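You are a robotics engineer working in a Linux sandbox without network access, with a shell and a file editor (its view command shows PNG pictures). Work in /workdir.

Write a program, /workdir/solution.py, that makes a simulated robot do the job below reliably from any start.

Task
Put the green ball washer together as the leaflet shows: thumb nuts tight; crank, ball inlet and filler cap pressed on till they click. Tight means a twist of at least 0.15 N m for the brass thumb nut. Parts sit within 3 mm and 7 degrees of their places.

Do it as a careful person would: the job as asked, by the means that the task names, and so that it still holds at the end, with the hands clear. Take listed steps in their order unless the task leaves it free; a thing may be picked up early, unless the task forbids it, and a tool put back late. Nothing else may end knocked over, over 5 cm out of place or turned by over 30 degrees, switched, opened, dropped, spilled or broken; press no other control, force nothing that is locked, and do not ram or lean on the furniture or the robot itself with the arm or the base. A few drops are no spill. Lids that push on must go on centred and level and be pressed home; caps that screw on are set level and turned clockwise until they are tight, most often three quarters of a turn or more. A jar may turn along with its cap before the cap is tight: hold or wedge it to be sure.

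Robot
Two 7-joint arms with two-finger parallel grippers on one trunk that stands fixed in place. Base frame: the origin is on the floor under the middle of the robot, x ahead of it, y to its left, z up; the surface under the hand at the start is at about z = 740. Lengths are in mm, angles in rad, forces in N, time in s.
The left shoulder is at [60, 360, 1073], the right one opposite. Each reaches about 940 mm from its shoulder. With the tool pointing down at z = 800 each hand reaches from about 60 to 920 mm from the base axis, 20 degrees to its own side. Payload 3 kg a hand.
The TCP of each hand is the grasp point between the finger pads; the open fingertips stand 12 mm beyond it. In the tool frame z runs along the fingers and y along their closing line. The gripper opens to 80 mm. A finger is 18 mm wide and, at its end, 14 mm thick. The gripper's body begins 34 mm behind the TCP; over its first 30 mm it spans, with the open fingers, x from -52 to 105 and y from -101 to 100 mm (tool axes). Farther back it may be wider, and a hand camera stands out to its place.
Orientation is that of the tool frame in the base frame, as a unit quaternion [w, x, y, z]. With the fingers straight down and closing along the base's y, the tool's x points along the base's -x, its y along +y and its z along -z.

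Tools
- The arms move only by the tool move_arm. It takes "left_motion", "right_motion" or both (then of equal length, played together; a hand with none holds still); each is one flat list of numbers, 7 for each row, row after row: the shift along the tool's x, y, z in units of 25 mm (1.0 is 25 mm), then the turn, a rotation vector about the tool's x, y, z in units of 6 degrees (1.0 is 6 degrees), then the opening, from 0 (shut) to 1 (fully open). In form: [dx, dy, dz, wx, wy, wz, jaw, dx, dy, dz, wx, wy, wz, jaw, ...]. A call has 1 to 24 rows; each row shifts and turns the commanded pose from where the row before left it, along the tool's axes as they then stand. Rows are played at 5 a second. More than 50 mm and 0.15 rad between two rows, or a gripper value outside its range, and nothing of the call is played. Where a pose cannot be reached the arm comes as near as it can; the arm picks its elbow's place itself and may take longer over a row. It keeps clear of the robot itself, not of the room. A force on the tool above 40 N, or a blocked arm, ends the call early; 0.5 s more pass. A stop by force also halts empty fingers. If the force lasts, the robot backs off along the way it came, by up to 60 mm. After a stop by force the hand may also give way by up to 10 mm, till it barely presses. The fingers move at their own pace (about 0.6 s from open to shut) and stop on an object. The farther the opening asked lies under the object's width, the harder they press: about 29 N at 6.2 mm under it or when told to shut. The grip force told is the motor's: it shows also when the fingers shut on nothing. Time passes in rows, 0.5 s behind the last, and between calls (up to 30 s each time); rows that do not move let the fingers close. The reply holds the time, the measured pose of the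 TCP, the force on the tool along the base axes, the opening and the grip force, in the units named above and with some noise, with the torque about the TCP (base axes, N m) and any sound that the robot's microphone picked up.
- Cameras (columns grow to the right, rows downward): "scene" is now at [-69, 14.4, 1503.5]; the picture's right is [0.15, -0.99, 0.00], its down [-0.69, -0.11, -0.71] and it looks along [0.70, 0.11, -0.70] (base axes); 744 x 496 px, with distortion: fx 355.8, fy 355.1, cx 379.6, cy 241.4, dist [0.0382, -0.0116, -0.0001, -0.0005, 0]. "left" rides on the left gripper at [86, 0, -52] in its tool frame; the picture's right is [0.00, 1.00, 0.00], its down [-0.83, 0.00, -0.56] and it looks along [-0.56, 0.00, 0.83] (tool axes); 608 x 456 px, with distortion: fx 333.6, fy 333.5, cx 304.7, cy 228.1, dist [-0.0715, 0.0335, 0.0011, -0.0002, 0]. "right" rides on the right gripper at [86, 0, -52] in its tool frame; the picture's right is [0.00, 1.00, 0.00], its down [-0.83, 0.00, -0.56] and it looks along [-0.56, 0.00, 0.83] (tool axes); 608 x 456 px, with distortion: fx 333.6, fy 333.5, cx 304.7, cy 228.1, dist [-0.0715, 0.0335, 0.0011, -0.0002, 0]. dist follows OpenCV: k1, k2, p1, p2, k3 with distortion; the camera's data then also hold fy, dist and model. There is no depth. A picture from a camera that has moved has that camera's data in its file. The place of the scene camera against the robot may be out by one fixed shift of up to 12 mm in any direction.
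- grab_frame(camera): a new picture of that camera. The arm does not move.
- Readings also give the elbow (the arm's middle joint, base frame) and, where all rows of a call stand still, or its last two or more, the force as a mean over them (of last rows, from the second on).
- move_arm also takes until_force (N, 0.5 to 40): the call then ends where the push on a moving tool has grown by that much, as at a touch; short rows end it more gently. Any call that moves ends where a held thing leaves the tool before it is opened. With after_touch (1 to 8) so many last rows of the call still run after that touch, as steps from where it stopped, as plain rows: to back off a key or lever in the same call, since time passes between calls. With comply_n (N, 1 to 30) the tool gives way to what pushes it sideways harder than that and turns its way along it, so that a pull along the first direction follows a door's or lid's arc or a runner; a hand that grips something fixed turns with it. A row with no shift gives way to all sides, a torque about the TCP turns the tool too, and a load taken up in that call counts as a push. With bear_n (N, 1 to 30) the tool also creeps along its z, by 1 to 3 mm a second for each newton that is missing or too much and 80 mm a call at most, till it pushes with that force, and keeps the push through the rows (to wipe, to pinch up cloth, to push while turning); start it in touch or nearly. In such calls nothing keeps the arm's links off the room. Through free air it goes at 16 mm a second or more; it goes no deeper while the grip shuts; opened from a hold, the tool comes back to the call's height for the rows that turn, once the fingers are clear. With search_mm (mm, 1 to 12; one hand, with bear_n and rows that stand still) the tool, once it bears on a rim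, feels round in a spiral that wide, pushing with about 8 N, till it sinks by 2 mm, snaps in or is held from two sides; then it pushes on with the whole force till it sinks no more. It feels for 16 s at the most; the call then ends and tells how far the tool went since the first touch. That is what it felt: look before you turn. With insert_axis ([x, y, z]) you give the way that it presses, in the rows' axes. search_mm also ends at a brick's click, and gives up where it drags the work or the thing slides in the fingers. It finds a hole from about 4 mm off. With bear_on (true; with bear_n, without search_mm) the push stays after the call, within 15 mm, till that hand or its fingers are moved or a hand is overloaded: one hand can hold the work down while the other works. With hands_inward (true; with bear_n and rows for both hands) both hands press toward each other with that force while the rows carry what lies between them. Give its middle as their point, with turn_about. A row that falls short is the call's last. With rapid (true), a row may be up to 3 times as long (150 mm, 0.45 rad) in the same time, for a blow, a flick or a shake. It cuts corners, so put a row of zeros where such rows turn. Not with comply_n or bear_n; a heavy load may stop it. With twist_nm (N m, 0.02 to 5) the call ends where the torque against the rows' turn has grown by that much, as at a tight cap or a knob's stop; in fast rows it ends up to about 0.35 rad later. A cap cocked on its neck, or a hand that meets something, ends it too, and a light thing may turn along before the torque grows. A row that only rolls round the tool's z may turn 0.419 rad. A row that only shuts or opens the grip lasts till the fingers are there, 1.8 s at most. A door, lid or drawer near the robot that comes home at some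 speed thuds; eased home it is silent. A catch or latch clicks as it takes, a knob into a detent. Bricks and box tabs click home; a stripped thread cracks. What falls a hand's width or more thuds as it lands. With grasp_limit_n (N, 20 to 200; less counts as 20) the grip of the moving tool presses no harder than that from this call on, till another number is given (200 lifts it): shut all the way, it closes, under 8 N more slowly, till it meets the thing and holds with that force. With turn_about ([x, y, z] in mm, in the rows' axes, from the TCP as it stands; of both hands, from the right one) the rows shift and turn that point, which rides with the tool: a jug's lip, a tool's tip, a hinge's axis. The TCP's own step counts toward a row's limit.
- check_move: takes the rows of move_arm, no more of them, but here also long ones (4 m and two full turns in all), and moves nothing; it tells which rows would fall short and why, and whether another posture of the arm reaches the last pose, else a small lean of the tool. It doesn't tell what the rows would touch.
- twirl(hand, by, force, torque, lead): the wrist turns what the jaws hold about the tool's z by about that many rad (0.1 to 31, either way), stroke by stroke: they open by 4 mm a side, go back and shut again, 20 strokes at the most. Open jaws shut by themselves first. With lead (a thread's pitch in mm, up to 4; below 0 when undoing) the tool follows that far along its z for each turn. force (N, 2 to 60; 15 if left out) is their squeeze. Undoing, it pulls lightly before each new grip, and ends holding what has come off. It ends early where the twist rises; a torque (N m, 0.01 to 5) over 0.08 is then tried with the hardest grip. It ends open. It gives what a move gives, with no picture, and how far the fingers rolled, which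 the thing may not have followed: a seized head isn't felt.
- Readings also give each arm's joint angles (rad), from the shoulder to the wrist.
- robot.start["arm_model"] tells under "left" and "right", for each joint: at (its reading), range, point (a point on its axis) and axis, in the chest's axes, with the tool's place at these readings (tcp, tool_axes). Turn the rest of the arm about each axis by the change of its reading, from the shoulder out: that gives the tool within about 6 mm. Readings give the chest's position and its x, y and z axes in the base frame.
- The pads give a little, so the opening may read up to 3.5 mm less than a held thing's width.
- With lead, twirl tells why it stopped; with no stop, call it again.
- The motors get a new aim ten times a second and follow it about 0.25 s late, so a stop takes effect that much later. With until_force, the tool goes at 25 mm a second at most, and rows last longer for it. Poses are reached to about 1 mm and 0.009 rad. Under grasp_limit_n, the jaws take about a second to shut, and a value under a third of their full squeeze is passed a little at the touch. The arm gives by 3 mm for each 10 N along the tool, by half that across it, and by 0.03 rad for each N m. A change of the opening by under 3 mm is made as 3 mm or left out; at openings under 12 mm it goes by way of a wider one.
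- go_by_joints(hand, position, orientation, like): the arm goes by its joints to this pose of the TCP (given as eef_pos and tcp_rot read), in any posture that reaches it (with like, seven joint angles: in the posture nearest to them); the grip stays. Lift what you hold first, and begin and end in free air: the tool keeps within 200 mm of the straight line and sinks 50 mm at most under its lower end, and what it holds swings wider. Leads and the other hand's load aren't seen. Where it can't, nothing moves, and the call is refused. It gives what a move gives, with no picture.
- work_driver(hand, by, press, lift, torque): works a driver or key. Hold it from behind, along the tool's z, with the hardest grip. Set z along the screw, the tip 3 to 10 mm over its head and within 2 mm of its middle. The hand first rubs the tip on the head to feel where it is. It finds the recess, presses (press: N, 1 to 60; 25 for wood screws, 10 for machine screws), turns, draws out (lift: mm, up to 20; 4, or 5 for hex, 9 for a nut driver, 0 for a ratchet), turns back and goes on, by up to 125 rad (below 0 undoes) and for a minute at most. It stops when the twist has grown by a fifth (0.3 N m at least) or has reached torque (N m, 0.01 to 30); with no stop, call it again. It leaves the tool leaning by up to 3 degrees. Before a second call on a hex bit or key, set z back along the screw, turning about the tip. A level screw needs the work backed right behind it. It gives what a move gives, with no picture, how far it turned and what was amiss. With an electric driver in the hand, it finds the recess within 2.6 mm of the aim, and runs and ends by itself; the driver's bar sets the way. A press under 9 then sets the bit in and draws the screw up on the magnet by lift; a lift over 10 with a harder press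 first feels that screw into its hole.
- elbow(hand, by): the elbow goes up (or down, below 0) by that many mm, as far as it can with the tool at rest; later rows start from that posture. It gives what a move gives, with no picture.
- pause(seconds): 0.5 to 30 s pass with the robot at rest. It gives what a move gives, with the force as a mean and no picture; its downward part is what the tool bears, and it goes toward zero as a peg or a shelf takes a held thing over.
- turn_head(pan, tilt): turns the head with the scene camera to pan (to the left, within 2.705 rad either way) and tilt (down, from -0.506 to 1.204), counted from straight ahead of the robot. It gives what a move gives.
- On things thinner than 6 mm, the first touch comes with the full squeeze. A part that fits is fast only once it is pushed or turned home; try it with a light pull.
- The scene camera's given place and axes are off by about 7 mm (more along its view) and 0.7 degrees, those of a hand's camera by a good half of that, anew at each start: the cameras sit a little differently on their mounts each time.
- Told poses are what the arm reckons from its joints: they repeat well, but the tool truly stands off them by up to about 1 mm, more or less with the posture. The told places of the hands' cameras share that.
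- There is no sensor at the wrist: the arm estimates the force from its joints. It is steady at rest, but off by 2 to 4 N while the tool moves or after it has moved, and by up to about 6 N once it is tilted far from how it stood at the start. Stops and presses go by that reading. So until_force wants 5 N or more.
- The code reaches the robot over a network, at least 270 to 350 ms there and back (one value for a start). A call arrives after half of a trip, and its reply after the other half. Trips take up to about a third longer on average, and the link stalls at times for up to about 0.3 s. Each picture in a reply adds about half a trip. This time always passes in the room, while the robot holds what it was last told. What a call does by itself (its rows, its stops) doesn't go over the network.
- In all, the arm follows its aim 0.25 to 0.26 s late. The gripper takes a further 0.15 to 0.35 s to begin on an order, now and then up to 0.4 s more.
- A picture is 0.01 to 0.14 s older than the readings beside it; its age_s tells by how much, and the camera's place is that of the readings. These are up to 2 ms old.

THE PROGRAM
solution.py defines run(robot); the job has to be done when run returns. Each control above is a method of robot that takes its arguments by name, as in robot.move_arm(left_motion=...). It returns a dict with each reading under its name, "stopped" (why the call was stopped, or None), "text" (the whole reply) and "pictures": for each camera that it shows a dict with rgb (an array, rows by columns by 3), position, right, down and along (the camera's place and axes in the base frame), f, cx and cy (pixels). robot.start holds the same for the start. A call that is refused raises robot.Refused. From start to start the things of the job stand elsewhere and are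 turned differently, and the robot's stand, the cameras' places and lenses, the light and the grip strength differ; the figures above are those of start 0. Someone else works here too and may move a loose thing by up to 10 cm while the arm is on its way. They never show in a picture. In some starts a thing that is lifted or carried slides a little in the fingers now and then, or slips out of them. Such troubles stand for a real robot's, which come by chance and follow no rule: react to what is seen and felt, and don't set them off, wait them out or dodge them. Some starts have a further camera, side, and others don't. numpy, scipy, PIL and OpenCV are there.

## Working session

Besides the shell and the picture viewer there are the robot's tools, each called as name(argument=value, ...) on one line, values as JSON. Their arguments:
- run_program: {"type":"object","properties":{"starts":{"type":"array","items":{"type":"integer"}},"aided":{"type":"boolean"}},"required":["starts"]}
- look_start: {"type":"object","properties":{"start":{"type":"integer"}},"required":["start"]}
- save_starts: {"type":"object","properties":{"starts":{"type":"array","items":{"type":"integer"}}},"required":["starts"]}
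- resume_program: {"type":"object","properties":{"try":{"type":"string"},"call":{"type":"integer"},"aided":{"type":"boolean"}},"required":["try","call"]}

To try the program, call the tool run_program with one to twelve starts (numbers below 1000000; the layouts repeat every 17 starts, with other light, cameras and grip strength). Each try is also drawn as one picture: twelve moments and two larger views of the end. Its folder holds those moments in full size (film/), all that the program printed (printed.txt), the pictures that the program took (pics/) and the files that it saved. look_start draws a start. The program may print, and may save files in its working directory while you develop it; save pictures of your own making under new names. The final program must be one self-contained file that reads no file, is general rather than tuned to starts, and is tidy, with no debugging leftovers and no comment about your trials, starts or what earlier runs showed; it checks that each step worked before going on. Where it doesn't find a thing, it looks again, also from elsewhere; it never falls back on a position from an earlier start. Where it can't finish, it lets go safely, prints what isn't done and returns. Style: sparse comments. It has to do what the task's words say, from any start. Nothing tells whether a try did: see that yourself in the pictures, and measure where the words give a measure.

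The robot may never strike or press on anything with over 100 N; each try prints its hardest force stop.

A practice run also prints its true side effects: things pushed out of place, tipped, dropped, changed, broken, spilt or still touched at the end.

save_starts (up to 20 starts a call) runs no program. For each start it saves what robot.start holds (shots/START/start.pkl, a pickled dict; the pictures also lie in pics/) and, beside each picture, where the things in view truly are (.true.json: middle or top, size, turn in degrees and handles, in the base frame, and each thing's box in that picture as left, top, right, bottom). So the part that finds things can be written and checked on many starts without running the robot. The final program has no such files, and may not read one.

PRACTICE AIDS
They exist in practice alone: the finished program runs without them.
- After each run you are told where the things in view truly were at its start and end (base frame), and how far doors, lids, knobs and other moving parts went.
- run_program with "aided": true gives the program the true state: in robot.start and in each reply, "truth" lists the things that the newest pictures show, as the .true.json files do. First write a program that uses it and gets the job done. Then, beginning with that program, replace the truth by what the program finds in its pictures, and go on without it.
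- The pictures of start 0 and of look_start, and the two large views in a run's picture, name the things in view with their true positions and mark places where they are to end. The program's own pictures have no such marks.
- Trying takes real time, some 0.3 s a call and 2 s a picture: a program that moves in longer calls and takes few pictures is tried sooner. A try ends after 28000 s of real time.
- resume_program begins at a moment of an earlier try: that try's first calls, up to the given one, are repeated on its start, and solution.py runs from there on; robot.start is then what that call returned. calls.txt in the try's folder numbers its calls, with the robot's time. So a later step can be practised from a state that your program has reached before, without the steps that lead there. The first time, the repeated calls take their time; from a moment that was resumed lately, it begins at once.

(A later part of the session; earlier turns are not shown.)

```bash
cd /workdir; cat src/g_*.py src/h_*.py
```

```text
# ---------------------------------------------------------------- the bench

CLEAR = 85.0    # above this height no loose part stands in the way


class Bench:
    """What is known of the table, and the looking and moving that go by it."""

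    def __init__(self, robot):
        self.robot = robot
        self.arms = [Arm(robot, 'left'), Arm(robot, 'right')]
        self.level = 740.0
        self.things, self.mistakes, self.ground = [], [], []
        self.upset, self.shunned = set(), Counter()
        self.tub = self.leaflet = None

    def standing(self):
        return [t for t in self.things if t.state != 'held'] + [t.rest for t in self.things if t.rest]

    def loose(self, kind):
        return [t for t in self.things if t.kind is kind and t.state == 'loose']

    def cloud(self, *but):
        clouds = [apply(t.pose, t.kind.solid.cloud) for t in self.standing() if t not in but]
        return np.concatenate(clouds + [np.zeros((0, 3))]).astype(np.float32)

    def leave_rest(self, thing):
        self.things.append(thing.rest)
        thing.rest = None

    def lose(self, thing):
        self.things.remove(thing)
        self.mistakes.append((thing.kind, thing.middle))
        self.upset.add(thing.kind)

    # ------------------------------------------------------------ moving

    def route(self, arm, goal):
        """Waypoints up, across and down that keep the hand clear of everything known."""
        hand, cloud, start = arm.hand, self.cloud(), arm.aim
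        q = arm.chain.solve([start, goal])[0]
        halfway = between(start, goal, 0.5)
        if abs(q[0, 6] - q[1, 6]) > 2:
            halfway = arm.chain.pose(q.mean(0))
        for height in self.level + np.arange(CLEAR, 400, 15):
            a, b = (shift(z=max(0, height - T[2, 3])) @ T for T in (start, goal))
            middle = placed(halfway, (a[:3, 3] + b[:3, 3]) / 2)
            poses = [a] + line(a, middle, 39, 20)[1::2] + line(middle, b, 39, 20)[1::2] + [b]
            if all(min(hand.clearance(T, cloud, self.level + CLEAR - 24), arm.chain.clearance(T, cloud) + 8) > 18 for T in poses):
                return a, middle, b
        raise Trouble('no free way for the arm')

    def travel(self, arm, goal, alone=True):
        for other in self.arms:
            if alone and other is not arm:
                self.park(other)
        arm.parked = False
        a, middle, b = self.route(arm, goal)
        poses = line(arm.aim, a, 90) if distance(arm.aim, a) > 1 else []
        across = [(a, b)] if angle(middle, between(a, b, 0.5)) < 1 else [(a, middle), (middle, b)]
        if arm.play(poses + [T for leg in across for T in line(*leg, 170)]) or distance(arm.pose, b) > 8:
            raise Trouble('the arm did not get there')
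        if distance(b, goal) > 1 and arm.feel(goal) > 4:
            arm.move(shift(z=30) @ arm.aim, 40)
            raise Trouble('something is in the way')

    def park(self, arm):
        if not arm.parked:
            goal = shift(430, 470 * arm.side, self.level + 280) @ DOWN
            a, middle, b = self.route(arm, goal)
            arm.play([T for leg in ((arm.aim, a), (a, middle), (middle, b)) for T in line(*leg, 150)])
            arm.parked = True

    def stand_off(self, arm, target, reach, yaw=0.0, lean=10.0):
        """Takes the camera to look at a point from about that distance and heading."""
        hand, cloud = arm.hand, self.cloud()
        ways = sorted(((turned, leaned, farther) for turned in spread(90, 15) for leaned in spread(30, 10) for farther in (0, 50)),
                      key=lambda w: abs(w[0]) + abs(w[1]) + w[2])
        poses = []
        for turned, leaned, farther in ways:
            camera = rz(yaw + turned) @ ry(lean + leaned) @ DOWN @ arm.mount
            poses.append(placed(camera, target - (reach + farther) * camera[:3, 2]) @ inv(arm.mount))
        for pose, cost in zip(poses, arm.chain.solve(poses)[1]):
            if cost < 8 and min(hand.clearance(pose, cloud, self.level + CLEAR - 24), arm.chain.clearance(pose, cloud)) > 20:
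                self.travel(arm, pose)
                return True
        return False

    # ------------------------------------------------------------ looking

    def look(self, arm):
        view = View(self.robot.grab_frame(camera=arm.name)['pictures'][arm.name], self.level)
        view.pose = shift(*arm.bias) @ view.told @ arm.camera_error
        self.list_blockers(arm, view)
        return view

    def list_blockers(self, arm, view):
        tool = inv(arm.mount)
        view.blockers = [(arm, FINGER, tool @ rz(side) @ shift(y=arm.opening / 2)) for side in (0, 180)]
        view.blockers += [(t, t.kind.solid, view.local(t.pose)) for t in self.standing()]
        if arm.held:
            view.blockers.append((arm.held, arm.held.kind.solid, tool @ arm.grip))

    def find_fixtures(self):
        """The tub and the leaflet, roughly, from the head."""
        for arm in self.arms:
            self.park(arm)
        for pan in (None, 0.0, 0.4, -0.4):
            if pan is not None:
                self.robot.turn_head(pan=pan, tilt=0.75)
            view = View(self.robot.grab_frame(camera='scene')['pictures']['scene'], self.level)
            pose = find_tub(view)
            if pose is not None:
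                self.tub = Thing(TUB, pose, 'fixed')
                self.leaflet = Thing(LEAFLET, find_leaflet(view, self.tub), 'fixed')
                self.things = [self.tub, self.leaflet]
                return
        raise Trouble('the tub was not found')

    def sight_tub(self, view):
        """The tub's pose in the camera's axes from one picture, and the share of its edges found."""
        masks = {c: (view.colours == c).astype(np.float32) for c in (GREEN, YELLOW)}
        masks[PALE], masks[TABLE] = np.full_like(masks[GREEN], 0.5), -masks[GREEN]
        tries = [slide_pose(view, [(TUB.solid, np.eye(4))], self.tub.pose @ rz(yaw), masks, ((-60, -60), (60, 60)))
                 for yaw in spread(9, 1.5)]
        T = view.local(max(tries, key=lambda t: t[0])[1])
        fits = [fit_pose(view, self.tub, T @ shift(z=rise), (8, 8, 8, 1, 1, 3), (10, 7, 5, 3, 2, 2)) for rise in (0, -6, 6)]
        return max(fits, key=lambda f: f[1])

    def calibrate(self, arm):
        """Learns where the hand's camera truly sits, and where the tub stands, from several views of the tub."""
        views, tubs, tools = [], [], []
        for reach, yaw, lean in ((320, 0, 15), (230, 70, 0), (240, -95, 5), (250, -170, 25), (230, 0, -10), (280, -45, 0), (280, 30, 20)):
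            if len(views) < 5 and self.stand_off(arm, self.tub.middle, reach, yaw * arm.side, lean):
                view = self.look(arm)
                T, share = self.sight_tub(view)
                if share > 0.45:
                    views.append(view)
                    tubs.append(T)
                    tools.append(arm.pose)
        if len(views) < 3:
            raise Trouble('the tub was not seen well')
        # The camera's told place is off the tool's by a fixed shift in the room, besides its mount.
        apart = np.concatenate([(tool - view.told)[:3, 3] for tool, view in zip(tools, views)] + [np.zeros(3)])
        terms = [np.c_[np.eye(3), tool[:3, :3]] for tool in tools] + [np.eye(3, 6) * (0.2, 0.2, 1, 0, 0, 0)]
        arm.bias = np.linalg.lstsq(np.concatenate(terms), apart, rcond=None)[0][:3]
        for view in views:
            view.told = shift(*arm.bias) @ view.told
        told = np.mean([inv(tool) @ view.told for tool, view in zip(tools, views)], 0)
        told = pose_of(told[:3, 3], told[:3, :3])
        rough, corners = self.tub.pose, np.array(list(np.ndindex(2, 2, 2))) * (180, 110, 100) - (90, 55, 0)

        def tub(x):
            return rough @ shift(*x[6:9]) @ rz(x[9])

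        def misses(x):
            apart = [apply(view.told @ twist(x) @ T, corners) - apply(tub(x), corners) for view, T in zip(views, tubs)]
            return np.r_[np.ravel(apart), x / slack]

        slack = np.array([4, 4, 4, 0.5, 0.5, 0.5, 30, 30, 2, 10])
        x = least_squares(misses, np.zeros(10), loss='soft_l1').x
        for view in views:
            view.blockers = view.blockers[:2]
        sightings = [(view, None, TUB.solid, lambda x, v=view: inv(v.told @ twist(x)) @ tub(x)) for view in views]
        x, _ = fit_edges(sightings, slack, (3, 2), x)
        sightings += [(view, arm, FINGER_MARKS, lambda x: inv(told @ twist(x))) for view in views]
        x, _ = fit_edges(sightings, slack, (4, 3, 2), x)
        arm.camera_error, arm.mount = twist(x), told @ twist(x)
        self.leaflet.pose = shift(*(tub(x) - rough)[:3, 3]) @ self.leaflet.pose
        self.tub.pose, self.level = tub(x), tub(x)[2, 3]
        for view in views:
            view.pose = view.told @ arm.camera_error
            self.list_blockers(arm, view)
        poses = self.leaflet.pose @ twists(spread(27, 1.5), spread(16, 2), 0, 0, 0, spread(5, 0.5))
        self.leaflet.pose = poses[sum(edge_scores(view, self.leaflet, LEAFLET.solid, view.local(poses)) for view in views).argmax()]

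    def move_washer(self, motion):
        for thing in self.things:
            if thing is self.tub or thing.state == 'seated':
                thing.pose = motion @ thing.pose

    def track_washer(self, view, point):
        """Brings the washer's pose up to date from a view, truest round a point on it; tells whether it was seen."""
        about = self.tub.pose @ shift(*point)
        bodies = [t for t in self.things if t is self.tub or t.kind is LID and t.state == 'seated']

        def moved(x):
            return about @ shift(*x[:2]) @ rz(x[2]) @ inv(about)

        x, shares = fit_edges([(view, t, t.kind.solid, lambda x, t=t: view.local(moved(x) @ t.pose)) for t in bodies],
                              (2, 2, 0.5), (8, 5, 3, 2, 2))
        print('     washer', x, np.round(shares, 2))  #dbg
        if max(shares) > 0.35:
            self.move_washer(moved(x))
            [note(view, t, view.local(t.pose)) for t in bodies]  #dbg
        return max(shares) > 0.35

    def refind_washer(self, arm):
        if self.stand_off(arm, self.tub.middle, 340, lean=15):
            view = self.look(arm)
            pose = find_tub(view)
            if pose is not None:
                self.move_washer(pose @ inv(self.tub.pose))
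                self.list_blockers(arm, view)
                self.move_washer(settle(view, self.tub, TUB.solid, pose, reach=8)[0] @ inv(pose))

    def on_lid(self, point, margin):
        lids = [t for t in self.things if t.kind is LID and t.state != 'held']
        return any((np.abs(apply(inv(t.pose), point)[:2]) < np.add((88, 71), margin)).all() for t in lids)

    def on_table(self, point, margin):
        """Whether a part could lie on the table at a point: in reach, beside the tub and the lid, and before the leaflet."""
        x, y, _ = apply(inv(self.leaflet.pose), point)
        beside = (np.abs(apply(inv(self.tub.pose), point)[:2]) > np.subtract((95, 70), margin)).any()
        return within_reach(point, margin) and beside and not self.on_lid(point, -margin) and not (x > margin and abs(y) < 210)

    def observe(self, arm):
        """Checks the loose things that the hand's camera shows, and looks for the missing ones."""
        view = self.look(arm)
        eye, confirmed, unsure = view.pose[:3, 3], [], []
        for thing in [t for t in self.things if t.state == 'loose']:
            solid, reach = thing.kind.solid, np.linalg.norm(thing.middle - eye)
            if reach < 330 and in_sight(view, thing, solid, thing.pose) > 0.7:
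                pose, share = settle(view, thing, solid, thing.pose, thing.kind.spins(thing.pose))
                there = share > 0.4 and share + likeness(view, thing, solid, view.local(pose)) > 1.05
                if there and reach < 1.2 * thing.range:
                    thing.pose = pose
                if there and reach > 0.75 * thing.range:
                    thing.range = min(reach, thing.range)
                    confirmed.append(thing)
                else:
                    self.things.remove(thing)
                    unsure.append((thing, there))
        self.list_blockers(arm, view)
        awaited = [stand.rest for kind in self.missing() for stand in kind.stands]
        sight = Sight(view, [t for t in self.standing() if t.kind not in awaited])
        for kind in PARTS:
            confirmed += self.pick_out(sight, kind)
            for thing, there in unsure:
                if thing.kind is kind and not any(np.linalg.norm(t.middle - thing.middle) < 15 for t in confirmed):
                    if there and kind in self.missing():
                        self.things.append(thing)
                        confirmed.append(thing)
                        sight.account(thing)
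                    else:
                        self.mistakes.append((kind, thing.middle))
        for thing in confirmed:
            if thing.kind is SIGN:
                face_flag(view, thing)
        return confirmed

    def pick_out(self, sight, kind):
        """Adds the missing parts of a kind that a sight shows well; one that was upset may lie anyhow."""
        view, found = sight.view, []
        stands, floors = kind.stands[:1], [(self.level, self.on_table)]
        if kind in self.upset:
            stands = kind.stands
            floors += [(t.pose[2, 3] + 5, self.on_lid) for t in self.standing() if t.kind is LID]
        while kind in self.missing():
            matches = [match for stand in stands for floor in floors for match in spot(sight, kind, stand, *floor)]
            thing, colour, share = max(matches, key=lambda m: m.colour + m.share, default=(None, 0, 0))
            spotted(view, matches)  #dbg
            if colour + share < 1.15:
                break
            thing.range = np.linalg.norm(thing.middle - view.pose[:3, 3])
            doubtful = any(k is kind and np.linalg.norm(p - thing.middle) < 8 for k, p in self.mistakes)
            if colour > 0.5 and thing.range < (220 if doubtful else 420) and in_sight(view, None, kind.solid, thing.pose) > 0.7:
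                self.things.append(thing)
                if self.on_table(thing.middle, 0) or kind is LID:
                    self.ground += [thing.middle[:2] + 12 * np.array(way) for way in ((1, 0), (-1, 0), (0, 1), (0, -1))]
                found.append(thing)
            for t in filter(None, (thing.rest, thing)):
                sight.account(t)
                view.blockers.append((t, t.kind.solid, view.local(t.pose)))
        return found

    def missing(self):
        return [kind for kind in PARTS if sum(t.kind is kind for t in self.things) < kind.count]

    def lookouts(self, arm):
        """Where to look for parts on an arm's side: point, distance and heading, the likeliest first."""
        x, y, z = self.tub.pose[:3, 3]
        for ahead, aside, reach, yaw in ((-70, 250, 290, 0), (70, 240, 290, 0), (70, 130, 240, -45), (-110, 130, 240, -30),
                                         (0, 400, 280, 0), (110, 330, 240, 30), (-120, 330, 240, 30), (-150, 0, 240, 0)):
            yield np.array([x + ahead, y + aside * arm.side, z]), reach, yaw * arm.side

    def survey(self, arm, first, last):
        for lookout in list(self.lookouts(arm))[first:last]:
            if self.missing() and self.stand_off(arm, *lookout):
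                self.observe(arm)

    def seek(self, kind):
        """Looks for a part that is not where it was: first close by, then everywhere."""
        near = next((point for lost, point in self.mistakes[::-1] if lost is kind), self.tub.middle)
        arms = sorted(self.arms, key=lambda arm: arm.side * (self.tub.pose[1, 3] - near[1]))
        close = [(arms[0], (np.r_[near[:2], self.level], reach, yaw * arms[0].side))
                 for reach, yaw in ((270, 0), (230, -70), (230, 70))]
        for count, (arm, lookout) in enumerate(close + [(arm, lookout) for arm in arms for lookout in self.lookouts(arm)]):
            if kind not in self.missing():
                break
            if count:
                self.upset.add(kind)
            arm.jaw = 80
            if self.stand_off(arm, *lookout):
                self.observe(arm)
# ---------------------------------------------------------------- planning

REGRIP = 14.0    # what setting a part down on the way costs, in the units of Chain.solve

# A way to have a hand on a part: its cost, the part's pose at rest, the tool's pose, and whether that is in the seat.
Way = namedtuple('Way', 'cost pose tool seated')
Plan = namedtuple('Plan', 'cost thing arm grip start stop')


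def room_for(bench, tool, opening, cloud, drop=0.0):
    """How much higher than a pose the hand must stop to have room, and the gap that is left."""
    hand = bare_hand(round(opening))
    for rise in np.arange(0, drop + 1, 2.0):
        gap = hand.clearance(shift(z=rise) @ tool, cloud, bench.level - 2, 12)
        if gap > 2.2 and (gap > 3.5 or rise > drop - 2):
            return rise, min(gap, *(hand.clearance(shift(z=rise + up) @ tool, cloud, bench.level, 12) for up in (15, 40)))
    return 0.0, 0.0


def leaning(solid, pose, tool):
    """The tool's pose with the part on one edge, so that the tool stands a little straighter and the part still settles right."""
    middle = shift(*apply(pose, solid.middle))
    lean = middle @ turn(rad(9) * unit(np.cross(Z, tool[:3, 2]))) @ inv(middle)
    return shift(z=apply(pose, solid.corners)[:, 2].min() - apply(lean @ pose, solid.corners)[:, 2].min()) @ lean @ tool


def ways_to(bench, kind, pose, cloud, grips, seat=None, putting=False):
    """For each arm and grip, the cheapest way to have the hand on a part at a pose."""
    cloud = cloud[np.linalg.norm(cloud[:, :2] - pose[:2, 3], axis=1) < 350]
    options = []
    for part in [pose @ T for T in (seat.turns if seat else kind.alike)]:
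        for grip in grips:
            tool = part @ grip.pose
            if tool[2, 2] < -0.5 and abs(tool[2, 1]) < 0.2:
                options.append((grip, Way(grip.cost / 2, part, tool, seat is not None)))
                if putting and tool[2, 2] > -0.76:
                    options.append((grip, Way(grip.cost / 2 + 3, part, leaning(kind.solid, part, tool), False)))
    ways, rooms = {}, {}
    for arm in bench.arms if options else ():
        costs = arm.chain.solve([shift(z=up) @ way.tool for up in (0, 90) for _, way in options])[1].reshape(2, -1).max(0)
        for k in np.argsort(costs):
            grip, way = options[k]
            known = ways[arm, grip].cost if (arm, grip) in ways else np.inf
            if way.cost + costs[k] < known:
                if k not in rooms:
                    rooms[k] = room_for(bench, way.tool, grip.width + (6 if seat else 12), cloud, seat.drop if seat else 0)
                rise, gap = rooms[k]
                cost = way.cost + costs[k] + 0.4 * rise + 0.5 * max(0, 8 - gap) + bench.shunned[arm, grip]
                if gap > 2 and cost < known and min(arm.chain.clearance(shift(z=up) @ way.tool, cloud) for up in (rise, 90)) > 12:
                    ways[arm, grip] = way._replace(cost=cost)
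    return ways


def free_spots(bench, thing, toward, count=5):
    """Bare places among the parts, where there is surely table."""
    ground = np.array(bench.ground)
    grid = np.stack(np.meshgrid(*(np.arange(a, b, 20) for a, b in zip(ground.min(0), ground.max(0)))), -1).reshape(-1, 2)
    grid = grid[Delaunay(ground).find_simplex(grid) >= 0]
    cloud = bench.cloud(thing)
    low, high = (cKDTree(points[:, :2]).query(grid)[0] for points in (cloud, cloud[cloud[:, 2] > bench.level + 45]))
    merit = np.minimum(low, 70) + np.minimum(high, 110) - 0.25 * np.linalg.norm(grid - toward[:2], axis=1) - 0.2 * grid[:, 0]
    spots = []
    for k in np.argsort(-merit):
        if low[k] > thing.kind.solid.radius + 18 and bench.on_table(np.r_[grid[k], bench.level], -30):
            if len(spots) < count and all(np.linalg.norm(grid[k] - other) > 70 for other in spots):
                spots.append(grid[k])
    return spots


def stopovers(bench, thing, toward, stands):
    """Poses in which a part could be set down on the way."""
    kind = thing.kind
    return [shift(x, y, bench.level) @ rz(yaw) @ shift(*-apply(stand.pose, kind.solid.middle)[:2]) @ stand.pose
            for x, y in free_spots(bench, thing, toward)
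            for stand in stands if stand.rest is None for yaw in kind.headings(stand.pose, 45)]


def cheapest(thing, here, onward):
    plans = [Plan(way.cost + onward[key].cost, thing, *key, way, onward[key]) for key, way in here.items() if key in onward]
    return min(plans, key=lambda plan: plan.cost, default=Plan(np.inf, *[None] * 5))


def by_stopovers(bench, thing, there, toward, thorough):
    """The first carry of the cheapest way to a seat on which a part is set down and taken anew."""
    kind, cloud, onward = thing.kind, bench.cloud(thing), dict(there)
    here = ways_to(bench, kind, thing.pose, cloud, [*kind.grips, *kind.spare])
    grips = [grip for _, grip in [*there, *sorted(here, key=lambda key: here[key].cost)[:40]]]
    grips = list(dict.fromkeys(grips + [grip for grip in [*kind.grips, *kind.spare] if thorough and not grip.skewed]))
    poses = stopovers(bench, thing, toward, kind.stands if thorough else kind.stands[:1]) if here else []
    stops = [ways_to(bench, kind, pose, cloud, grips, putting=True) for pose in poses]
    for ways in stops * 3:
        flat = {key: way for key, way in ways.items() if np.allclose(way.tool, way.pose @ key[1].pose)}
        rest = REGRIP + cheapest(thing, flat, onward).cost
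        for key, way in ways.items():
            if way.cost + rest < (onward[key].cost if key in onward else np.inf):
                onward[key] = way._replace(cost=way.cost + rest)
    return cheapest(thing, here, onward)


def plan_for(bench, seat):
    """The next carry on the best way from the table to a seat."""
    kind, goal = seat.kind, bench.tub.pose @ seat.pose
    things = [thing for thing in bench.loose(kind) if thing is seat.thing] or bench.loose(kind)
    if not things:
        raise Trouble(f'no {kind.name} was found')
    there = ways_to(bench, kind, goal, bench.cloud(*[t for t in things if t is seat.thing]), kind.grips, seat)
    plans = [cheapest(thing, ways_to(bench, kind, thing.pose, bench.cloud(thing), kind.grips), there) for thing in things]
    for thorough, enough in ((False, 2 * REGRIP), (True, 1000)):
        if min(plan.cost for plan in plans) > enough:
            plans += [by_stopovers(bench, thing, there, goal[:3, 3], thorough) for thing in things]
    plan = min(plans, key=lambda plan: plan.cost)
    if plan.thing is None:
        raise Trouble(f'there is no way to bring the {kind.name} to its seat')
    return plan


def swing_of(bench, arm, tool, nut):
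    """How far, either way from now, the hand can go round a nut, given the tool's pose for each angle."""
    turns = spread(240, 10)
    poses = [tool(turned) for turned in turns]
    q, cost = arm.chain.solve(poses)
    cloud, ends = bench.cloud(nut), []
    for step in (1, -1):
        k = len(turns) // 2
        while (0 <= k + step < len(turns) and np.isfinite(cost[k + step]) and np.abs(q[k + step] - q[k]).max() < 0.4
               and bare_hand(30).clearance(poses[k + step], cloud, bench.level) > 1.5 and arm.chain.clearance(poses[k + step], cloud) > 12):
            k += step
        ends.append(turns[k])
    extra = max(0, ends[0] - ends[1] - 240) / 2
    return max(0, ends[0] - extra), min(0, ends[1] + extra)
```

```bash
cd /workdir; cat src/i_*.py; cat dev/harness.py dev/build.py
```

```text
# ---------------------------------------------------------------- handling parts

class Job:
    def __init__(self, robot):
        self.bench = Bench(robot)
        self.seats = leaflet_order()

    def prepare(self):
        bench = self.bench
        bench.find_fixtures()
        for arm in bench.arms[::-1]:
            bench.calibrate(arm)
            bench.survey(arm, 0, 2)
        for arm in bench.arms:
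            bench.survey(arm, 2, None)

    def home(self, seat, out=0.0):
        return self.bench.tub.pose @ shift(*out * seat.way) @ seat.pose

    # ------------------------------------------------------------ taking and leaving

    def fetch(self, plan):
        """Looks closely at a plan's part and picks it up. Tells whether it was still there."""
        bench, arm, grip, kind = self.bench, plan.arm, plan.grip, plan.thing.kind
        hover = shift(z=max(45, bench.level + CLEAR + 16 - plan.start.tool[2, 3])) @ plan.start.tool
        arm.jaw = min(80, grip.width + 12)
        bench.travel(arm, hover)
        expected, seen = plan.thing.middle, bench.observe(arm)
        if plan.thing in bench.things and plan.thing not in seen:
            raise Trouble(f'the {kind.name} is hidden from the hand')
        thing = next((t for t in seen if t.kind is kind and np.linalg.norm(t.middle - expected) < 10), None)
        pose = thing and kind.nearest(thing.pose, plan.start.pose)
        if thing is None or angle(pose, plan.start.pose) > 12:
            return False
        tool = pose @ grip.pose
        if room_for(bench, tool, arm.jaw, bench.cloud(thing))[1] < 1.5:
            raise Trouble(f'there is no room to take the {kind.name}')
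        arm.move(placed(tool, (*tool[:2, 3], arm.aim[2, 3])), 30)
        low = apply(tool, arm.hand.corners)[:, 2].min() < bench.level + 1.6
        if arm.feel(shift(z=3 * low) @ tool, 10) > 3:
            arm.move(hover, 40)
            raise Trouble(f'the hand met something at the {kind.name}')
        if low:
            arm.feel(shift(z=-2) @ tool, 6, 5)
        arm.set_jaw(0)
        if not (8 if grip.skewed else grip.width - 5) < arm.opening < grip.width + 3:
            arm.set_jaw(grip.width + 12)
            arm.move(hover, 40)
            raise Trouble(f'the fingers missed the {kind.name}')
        held = inv(arm.pose) @ pose
        arm.held, arm.grip, thing.state = thing, between(held, placed(inv(grip.pose), held[:3, 3]), 0.5), 'held'
        arm.grip[1, 3] = inv(grip.pose)[1, 3]
        arm.width = arm.opening + 2 if grip.skewed else grip.width
        arm.origin, arm.first_look = Way(0, pose, arm.aim, False), None
        if plan.stop.seated:
            self.check_grip(arm, bench.look(arm))
        arm.rise(hover[2, 3] + 25 - arm.aim[2, 3])
        if plan.stop.seated:
            self.check_grip(arm, bench.look(arm))
        return True

    def check_grip(self, arm, view):
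        """Measures how the held part sits in the fingers. Its height in them is known, unless it has slid."""
        thing, solid, tool = arm.held, arm.held.kind.solid, inv(arm.mount)
        up, was = inv(view.pose)[:3, 2], tool @ arm.grip
        about = pose_of(apply(was, solid.middle), np.c_[np.cross(tool[:3, 1], up), tool[:3, 1], up])

        def fit(move, slack):
            T, share = fit_pose(view, thing, about @ move @ inv(about) @ was, slack, (7, 5, 3, 2, 2), about @ move)
            return share + likeness(view, thing, solid, T), T

        score, T = fit(UPRIGHT, (1.5, 0.3, 0.03, 0.3, 0.5, 0.3))
        arm.first_look = arm.first_look or score
        moved = np.linalg.norm(apply(T, solid.middle) - about[:3, 3])
        if score < arm.first_look - 0.15 or score != arm.first_look and moved > 0.8:
            slid = [fit(shift(z=-slide) @ ry(swing), (0.3, 0.3, 2, 0.3, 3, 0.3)) for slide in range(0, 19, 3) for swing in (0, -8, 8)]
            score, T = max([(score, T), *slid], key=lambda f: f[0])
            print('   SLID', P6(inv(about) @ T @ inv(was) @ about), round(score, 2), 'first', round(arm.first_look, 2))  #dbg
            note(view, thing, T, 'slid')  #dbg
            if score < 0.7 * arm.first_look or angle(T, was) > 10:
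                raise Trouble(f'the {thing.kind.name} has shifted in the fingers')
        arm.grip = arm.mount @ T
        view.blockers[-1] = (thing, solid, T)

    def let_go(self, arm, pose, state):
        thing, arm.held = arm.held, None
        if thing.rest and pose is not arm.origin.pose:
            self.bench.leave_rest(thing)
        thing.pose, thing.state, thing.range = pose, state, np.inf

    def set_down(self, arm, way):
        bench, kind = self.bench, arm.held.kind
        bench.travel(arm, shift(z=CLEAR + 10) @ way.tool)
        if way is not arm.origin:
            bench.observe(arm)
            if arm.hand.clearance(shift(z=3) @ way.tool, bench.cloud(), -np.inf) < 1:
                raise Trouble(f'there is no room to set the {kind.name} down')
        arm.feel(shift(z=3) @ way.tool, 10)
        arm.feel(shift(z=-4) @ arm.aim, 6, 5)
        self.let_go(arm, way.pose, 'loose')
        arm.set_jaw(arm.width + 12)
        arm.rise(CLEAR)
        if kind.stands[0].pose[2, :3] @ way.pose[2, :3] < 0.9 or kind.stands[0].rest:
            bench.upset.add(kind)

    def tidy(self, seat=None):
        """Clears up after a step that went wrong: notes where a part slipped out, or puts it back."""
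        bench = self.bench
        for arm in bench.arms:
            if arm.held and not arm.lost_grip():
                self.set_down(arm, arm.origin)
            elif arm.held:
                thing = arm.held
                self.let_go(arm, arm.pose @ arm.grip, 'seated')
                arm.rise(30)
                if seat and seat.way[2] and np.linalg.norm((thing.middle - apply(self.home(seat), thing.kind.solid.middle))[:2]) < 6:
                    thing.pose, seat.thing, seat.arm = self.home(seat), thing, arm
                else:
                    bench.lose(thing)

    # ------------------------------------------------------------ fitting

    def enter(self, arm, seat):
        """Brings the held part into its seat as far as it goes lightly; returns how far it is from home."""
        bench = self.bench
        way = bench.tub.pose[:3, :3] @ seat.way

        def tool(out, aside=0.0):
            return shift(*bench.tub.pose[:3, :3] @ seat.aside * aside) @ self.home(seat, out) @ inv(arm.grip)

        def left():
            return (arm.pose - tool(0))[:3, 3] @ way

        bench.travel(arm, tool(seat.entry + 10))
        for attempt in range(3):
            for _ in range(3):
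                view = bench.look(arm)
                self.check_grip(arm, view)
                if not bench.track_washer(view, seat.pose[:3, 3]):
                    bench.refind_washer(arm)
                    bench.travel(arm, tool(seat.entry + 10))
                elif distance(tool(seat.entry + 10), arm.pose) > 2.5 or angle(tool(0), arm.pose) > 1.5:
                    arm.move(tool(seat.entry + 10), 25)
                else:
                    break
            arm.line_up(tool(seat.entry + 3, 0.6 + 0.9 * attempt), way)
            rise = room_for(bench, tool(0), arm.width + 6, bench.cloud(), seat.drop)[0]
            arm.feel(shift(*way * (rise - seat.entry - 3)) @ arm.aim, 8)
            print('   rise', rise, 'left', round(left(), 1))  #dbg
            if left() > max(rise + 2.5, seat.short):
                arm.search(-way, 3 + attempt)
                arm.feel(shift(*way * min(0, rise - left())) @ arm.aim, 8)
                print('   SEARCHED', (arm.pose - tool(0))[:3, 3])  #dbg
            if left() < max(rise + 2.5, seat.short):
                return left()
            arm.move(shift(*way * (seat.entry + 10 - left())) @ arm.aim, 25)
        raise Trouble(f'the {seat.name} does not go in')

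    def insert(self, arm, seat):
        bench, arm.clicked = self.bench, False
        left = self.enter(arm, seat)
        if seat.press and not arm.clicked:
            arm.feel(shift(*-22 * bench.tub.pose[:3, :3] @ seat.way) @ arm.aim, seat.press, 10)
            print('   pressed', (arm.pose @ arm.grip - self.home(seat))[:3, 3], arm.clicked)  #dbg
        seat.thing, seat.arm, seat.fast = arm.held, arm, bool(seat.press and arm.clicked)
        self.let_go(arm, self.home(seat), 'seated')
        if seat.kind is NUT:
            seat.fast = self.screw(arm, seat, left)
        arm.set_jaw(arm.width + 6)
        arm.rise(seat.entry + 25 - left)

    def stands_out(self, seat):
        """How far out of its seat a part is seen to stand."""
        bench, arm, thing, solid = self.bench, seat.arm, seat.thing, seat.kind.solid
        for yaw in (None, 0, 60, -60):
            thing.pose = self.home(seat)
            if yaw is None or bench.stand_off(arm, thing.middle, 190, yaw):
                view = bench.look(arm)
                if not bench.track_washer(view, seat.pose[:3, 3]) and yaw == 0:
                    bench.refind_washer(arm)
                    continue
                fits = []
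                for out in np.arange(0, max(seat.drop, seat.short) + 5, 4):
                    T = view.local(self.home(seat, out))
                    about = placed(view.local(bench.tub.pose), apply(T, solid.middle))
                    T, share = fit_pose(view, thing, T, (*0.5 + 2.5 * np.abs(seat.way), 1, 1, 1), (5, 3, 2), about)
                    fits.append((share + likeness(view, thing, solid, T) - 0.004 * out, view.pose @ T))
                score, pose = max(fits, key=lambda f: f[0])
                note(view, thing, view.local(pose), 'seat')  #dbg
                print('   seated', round(score, 2), P6(inv(self.home(seat) @ shift(*solid.middle)) @ pose @ shift(*solid.middle)), seat.fast)  #dbg
                if score > 1.1 or seat.fast:
                    return (apply(pose, solid.middle) - thing.middle) @ bench.tub.pose[:3, :3] @ seat.way
        bench.lose(thing)
        seat.thing = None
        raise Trouble(f'the {seat.name} is not in its seat')

    def secure(self, seat):
        """Sees that a part is home, pressing or turning it if need be. One that stays out counts as loose again."""
        fastened = seat.press or seat.kind is NUT
        for force in (28, 36, 0) if seat.press else (10, 15, 0):
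            out = self.stands_out(seat)
            if seat.fast or out < 2.2 and not (fastened and force):
                seat.done = True
                return
            if force and seat.kind is NUT:
                self.screw_on(seat, max(out, 0))
            elif force:
                self.push(seat, force, max(out, 0))
        seat.thing.pose, seat.thing.state = self.home(seat, out), 'loose'
        raise Trouble(f'the {seat.name} does not sit right')

    def push(self, seat, force, out):
        """Presses a part home with the fingertips."""
        bench, arm, thing = self.bench, seat.arm, seat.thing
        way = bench.tub.pose[:3, :3] @ seat.way
        if seat.kind is CRANK:
            arm, tool = bench.arms[1], bench.tub.pose @ shift(0, -98.3, 72) @ rz(90) @ DOWN
        else:
            corners = apply(thing.pose, seat.kind.solid.corners)
            top = corners[corners[:, 2] > corners[:, 2].max() - 0.5].mean(0)
            tool = placed(thing.pose @ inv(arm.grip), top) @ shift(z=-12)
        arm.jaw, arm.clicked = 41 if seat.kind is INLET else 0, False
        bench.travel(arm, shift(*(out + 12) * way) @ tool)
        helper = seat.kind is CRANK and self.brace()
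        arm.feel(shift(*-(15 if seat.press else 3) * way) @ tool, force, 10)
        print('   PUSHED', (arm.pose - tool)[:3, 3], arm.clicked)  #dbg
        seat.fast = bool(seat.press and arm.clicked)
        arm.move(shift(*(out + 12) * way) @ tool, 25)
        if helper:
            helper.move(shift(*-8 * way) @ helper.aim, 25)
            helper.rise(60)
        arm.rise(20)
        arm.set_jaw(60)

    def brace(self):
        """Sets the left hand's fingers against the tub's left side, so that it can't slide away from the crank."""
        bench = self.bench
        helper, tool = bench.arms[0], bench.tub.pose @ shift(0, 69.5, 90) @ rz(-90) @ DOWN
        helper.jaw = 0
        bench.travel(helper, tool @ shift(x=8), alone=False)
        helper.feel(tool, 5, 10)
        return helper

    def screw_on(self, seat, high):
        """Takes hold again of a nut that is on its stud, and tightens it."""
        arm = seat.arm
        arm.jaw = 32
        self.bench.travel(arm, self.home(seat, high) @ inv(arm.grip))
        seat.fast = self.screw(arm, seat, high)
        arm.set_jaw(28)
        arm.rise(35)

    def screw(self, arm, seat, high):
        """Turns a nut down its stud, stroke by stroke; tells whether it got tight."""
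        axis, start = shift(*(arm.pose @ arm.grip)[:3, 3]), arm.pose

        def tool(turned, down):
            return shift(z=-min(down, high)) @ axis @ rz(turned) @ inv(axis) @ start

        def stroke(stop, step, lead):
            turns = np.linspace(now, stop, 1 + int(np.ceil(abs(stop - now) / step)))
            return [tool(turned, down + lead * (now - turned) / 360) for turned in turns]

        first, last = swing_of(self.bench, arm, lambda turned: tool(turned, high), seat.thing)
        print('   swing', first, last)  #dbg
        now, down = 0, 0.0
        while down < high + 3 and first - last >= 50:
            if now - last < min(90, first - last):
                arm.jaw = 30
                arm.play([arm.aim] + stroke(first, 21, 0)[1:], touching=True, rapid=True)
                now = first
            arm.jaw, stop = 0, last
            if down < high:
                stop = max(last, now - 360 * (high + 0.1 - down))
                if arm.play([arm.aim] + stroke(stop, 21, 1)[1:], touching=True, rapid=True) or arm.opening < 15:
                    break
            elif self.holds_out(arm, stroke(stop, 12, 1)):
                return True
            now, down = stop, down + (now - stop) / 360
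            print('   now', round(now), 'down', round(down, 2), 'of', round(high, 2))  #dbg
        return False

    @staticmethod
    def holds_out(arm, poses):
        """Turns on in small steps till the nut holds out against the full grip: then its corners pry the fingers apart."""
        least = np.inf
        for pose in poses:
            arm.play([pose], touching=True)
            least = min(least, arm.opening)
            print('      M', arm.moment[2], arm.opening)  #dbg
            if arm.opening > least + 0.5:
                return True
        return False

    # ------------------------------------------------------------ the whole job

    def carry(self, seat):
        """Takes a part to its seat, or one stage nearer to it."""
        bench = self.bench
        if seat.kind in bench.missing() and seat.searches < 2:
            bench.seek(seat.kind)
            seat.searches += seat.kind in bench.missing()
        plan = plan_for(bench, seat)
        try:
            if plan.stop.seated:
                seat.pose = inv(bench.tub.pose) @ plan.stop.pose
            if self.fetch(plan):
                self.insert(plan.arm, seat) if plan.stop.seated else self.set_down(plan.arm, plan.stop)
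        except Trouble:
            if not (plan.arm.held and plan.arm.lost_grip()):
                bench.shunned[plan.arm, plan.grip] += 4
            raise

    def install(self, seat):
        self.tidy(seat)
        if not (seat.thing and seat.thing.state == 'seated'):
            self.carry(seat)
        if seat.thing and seat.thing.state == 'seated':
            self.secure(seat)
        return seat.done

    def withdraw(self):
        self.tidy()
        for arm in self.bench.arms:
            self.bench.park(arm)


def keep_trying(step, tries):
    """Runs a step till it neither meets trouble nor returns False; tells whether it got through."""
    for _ in range(tries):
        try:
            if step() is not False:
                return True
        except (Trouble, ValueError, cv2.error) as trouble:
            print(f'Trouble: {trouble}.')
            if not isinstance(trouble, Trouble): print('!!', traceback.format_exc()[-900:])  #dbg
    return False


def run(robot):
    job = Job(robot)
    if keep_trying(job.prepare, 3):
        for seat in job.seats:
            job.bench.shunned.clear()
            if not keep_trying(lambda: job.install(seat), 12):
                break
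    keep_trying(job.withdraw, 3)
    undone = [seat.name for seat in job.seats if not seat.done]
    unsure = [seat.name for seat in job.seats if seat.done and (seat.press or seat.kind is NUT) and not seat.fast]
    if undone:
        print('Not fitted: ' + ', '.join(undone) + '.')
    if unsure:
        print('In place, but not felt tight or heard to click: ' + ', '.join(unsure) + '.')
    if not undone and not unsure:
        print('Done: the ball washer is put together.')
# ======== DEV HARNESS ========
import pickle, time, io, base64, sys, traceback, os
np.set_printoptions(suppress=True, precision=2, linewidth=200)
KINDS = {k.name: k for k in list(globals().values()) if isinstance(k, Kind)}
PICS = []
_print = print
_log = open('log.txt', 'w')
def print(*a, file=None, **k):
    _print(*a, file=_log, flush=True, **k)
    if a and str(a[0]).startswith(('END', '!!', 'Not', 'Done')): _print(*a, **k)
VERBOSE = globals().get('VERBOSE', 1)
def P6(T): return f"[{T[0,3]:.1f} {T[1,3]:.1f} {T[2,3]:.1f} | " + ' '.join(f'{a:.1f}' for a in np.degrees(rotvec(T))) + ']'
class Spy:
    def __init__(s, robot, n=0):
        s.r = robot; s.start = robot.start; s.Refused = robot.Refused; s.n = n; s.t = 0; s.truth = robot.start.get('truth'); s.hard = 0
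    def __getattr__(s, name):
        f = getattr(s.r, name)
        def call(**k):
            o = f(**k); s.n += 1
            s.t = o.get('t', s.t)
            if o.get('truth'): s.truth = o['truth']
            if name == 'grab_frame':
                o['pictures'][k['camera']]['no'] = s.n; PICS.append(s.n)
                if VERBOSE: print(f"  #{s.n} pic {k['camera']}")
            elif 'left_eef_pos' in o:
                h = k.get('hand') or ('left' if 'left_motion' in k else 'right')
                extra = {a: (round(b, 3) if isinstance(b, float) else b) for a, b in k.items() if 'motion' not in a and a not in ('hand', 'like', 'position', 'orientation')}
                lines = [l for l in o['text'].split('\n') if not l.startswith(('t:', 'left_', 'right_', 'chest', 'head', 'stops so')) and 'joints allow' not in l and l.strip()]
                if VERBOSE or o['stopped'] or lines:
                    print(f"  #{s.n} {s.t:.0f}s {name[:4]} {h[0]} n{len(k.get(h + '_motion', [])) // 7} {o[h + '_eef_pos']} F{o[h + '_wrist_force']} {'M' + str(o[h + '_moment']) if 'twist_nm' in k or name != 'move_arm' else ''} o{o[h + '_opening']} g{o[h + '_finger_force']} q3 {o[h + '_joint angles'][2]:.1f}", extra or '', ' '.join(lines).replace('the force on the tool changed by as much as was asked; the commanded pose now lies on the row', 'TOUCH').replace("'s line, as far along as the tool got", '')[:400])
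            return o
        return call
class Pk(pickle.Pickler):
    def persistent_id(s, o):
        if isinstance(o, Kind): return 'K' + o.name
        if isinstance(o, Spy): return 'robot'
        if isinstance(o, type) and o.__name__ in globals() and globals()[o.__name__] is o and o.__name__ not in ('Rotation',): return 'C' + o.__name__
def checkpoint(obj, spy, tag):
    obj.bench.shunned.clear(); b = io.BytesIO(); Pk(b).dump((spy.n, obj)); open(f'state_{spy.n:04d}_{tag}.pkl', 'wb').write(b.getvalue())
def restore(data, spy):
    class U(pickle.Unpickler):
        def persistent_load(s, i): return spy if i == 'robot' else KINDS[i[1:]] if i[0] == 'K' else globals()[i[1:]]
    n, obj = U(io.BytesIO(data)).load(); spy.n = n
    return obj
_vinit = View.__init__
def _v(self, picture, level=740.0):
    _vinit(self, picture, level); self.no = picture.get('no', 0)
View.__init__ = _v
FITS = []; QUIET = [0]
def note(view, thing, T, tag=''):
    FITS.append((view.no, thing.kind.name, T, tag, [(getattr(getattr(o, 'kind', None), 'name', 'finger'), B) for o, s, B in view.blockers if o is not thing]))
_fit_pose = fit_pose
def fit_pose(view, thing, T, *a, **k):
    R, share = _fit_pose(view, thing, T, *a, **k)
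    QUIET[0] = sys._getframe(1).f_code.co_name == 'stands_out' or sys._getframe(1).f_code.co_name == 'fit' and a[0][2] > 1
    if not QUIET[0]: note(view, thing, R, f'{share:.2f}')
    m = shift(*thing.kind.solid.middle)
    if VERBOSE and not QUIET[0]: print(f"     fit {thing.kind.name} {P6(inv(T @ m) @ R @ m)} share {share:.2f} like {likeness(view, thing, thing.kind.solid, R):.2f}")
    return R, share
def spotted(view, matches):
    ms = sorted(matches, key=lambda m: -m.colour - m.share)
    if ms and ms[0].colour + ms[0].share > 1.0:
        t, c, e = ms[0]; up = lambda t: np.round(t.pose[2, :3]).astype(int)
        other = next((m for m in ms if np.linalg.norm(m.thing.middle - t.middle) < 25 and ((up(m.thing) != up(t)).any() or angle(t.kind.nearest(m.thing.pose, t.pose), t.pose) > 20)), None)
        print(f"     spot {t.kind.name} {t.middle.round(1)} up {up(t)} yaw {heading(t.pose):.0f} {c:.2f}+{e:.2f} vis {in_sight(view, None, t.kind.solid, t.pose):.2f} range {np.linalg.norm(t.middle - view.pose[:3, 3]):.0f}", f'next {up(other.thing)} {other.colour:.2f}+{other.share:.2f}' if other else '')
        note(view, t, view.local(t.pose), f'spot {c:.2f}+{e:.2f}')
_observe = Bench.observe
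def _o(self, arm, *a, **k):
    before = {t: t.middle for t in self.things}; t0 = time.process_time()
    r = _observe(self, arm, *a, **k)
    print(f"     observe {time.process_time() - t0:.1f}s", ' '.join(f"{t.kind.name.split()[-1][:4]}{np.linalg.norm(t.middle - before[t]):.1f}" if t in before else '+' + t.kind.name for t in r), ' '.join(f'LOST {t.kind.name} {p}' for t, p in before.items() if not any(u.kind is t.kind and np.linalg.norm(u.middle - p) < 6 for u in self.things)))
    return r
Bench.observe = _o
_cal = Bench.calibrate
_fit_edges = fit_edges
def fit_edges(sightings, slack, *a, **k):
    x, sh = _fit_edges(sightings, slack, *a, **k)
    if len(slack) >= 10: print('     joint', x[:10], np.round(sh, 2))
    return x, sh
def _c(self, arm):
    _cal(self, arm); print('CAL', arm.name, P6(arm.camera_error), arm.bias, 'tub', P6(self.tub.pose), 'leaflet', P6(self.leaflet.pose))
Bench.calibrate = _c
_plan_for = plan_for
def plan_for(bench, seat):
    t0 = time.process_time(); p = _plan_for(bench, seat)
    print(f'PLAN {seat.name} {time.process_time() - t0:.1f}s', f"cost {p.cost:.1f} {p.arm.name} w{p.grip.width}{' skewed' * p.grip.skewed} {'' if p.stop.seated else 'STOPOVER'} tool {P6(p.start.tool @ DOWN)} -> {P6(p.stop.tool @ DOWN)}")
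    return p
def run(robot):
    spy = Spy(robot); t0 = time.time(); c0 = time.process_time()
    try:
        if 'STATE' in globals():
            obj = restore(base64.b64decode(STATE), spy)
            for arm in obj.bench.arms:
                was = arm.pose
                if 'left_eef_pos' in robot.start: arm.read(robot.start)
                else: arm.read(robot.pause(seconds=0.5)); spy.n += 1
                assert distance(was, arm.pose) < 3, f'replay drifted {arm.name} {distance(was, arm.pose):.0f}'
            obj.seats = [a if a.done else b for a, b in zip(obj.seats, leaflet_order())]
            resumed(obj, spy)
        else:
            main(spy)
    except Exception:
        print('!!', traceback.format_exc()[-900:])
    L = open('log.txt').readlines()
    _print('TROUBLES', [l.strip()[9:-1] for l in L if l.startswith('Trouble')], {k: n for k in ('STOPOVER', 'SEARCHED', 'PUSHED', 'SLID', 'LOST') for n in [sum(k in l for l in L)] if n})
    pickle.dump((PICS, FITS), open('fits.pkl', 'wb'))
    print(f'END calls {spy.n} robot time {spy.t:.0f} real {time.time() - t0:.0f} cpu {time.process_time() - c0:.0f}')
SEATS = globals().get('SEATS', (0, 99))
def work(j, spy):
    for i, s in enumerate(j.seats[:SEATS[1]]):
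        if not s.done:
            print('=====', s.name); j.bench.shunned.clear()
            if not keep_trying(lambda: j.install(s), 12): break
            checkpoint(j, spy, f's{i}')
    keep_trying(j.withdraw, 3)
    print('Not fitted', [s.name for s in j.seats if not s.done], 'unsure', [s.name for s in j.seats if s.done and (s.press or s.kind is NUT) and not s.fast])
def main(spy):
    j = Job(spy)
    if keep_trying(j.prepare, 3): checkpoint(j, spy, 'survey'); work(j, spy)
def resumed(j, spy): work(j, spy)
"""build.py [final] | [extra.py ...] [state.pkl]"""
import sys,glob,base64
src='\n\n'.join(open(f).read().strip('\n')+'\n' for f in sorted(glob.glob('/workdir/src/*.py')))
if sys.argv[1:]==['final']: src='\n'.join(l for l in src.split('\n') if not l.endswith('#dbg'))
else:
    src+='\n\n'+open('/workdir/dev/harness.py').read()
    for a in sys.argv[1:]:
        src+='\n\n'+(f"STATE = {base64.b64encode(open(a,'rb').read())!r}\n" if a.endswith('.pkl') else open(a).read())
open('/workdir/solution.py','w').write(src); compile(src,'solution.py','exec'); print(len(src.split('\n')),'lines')
```

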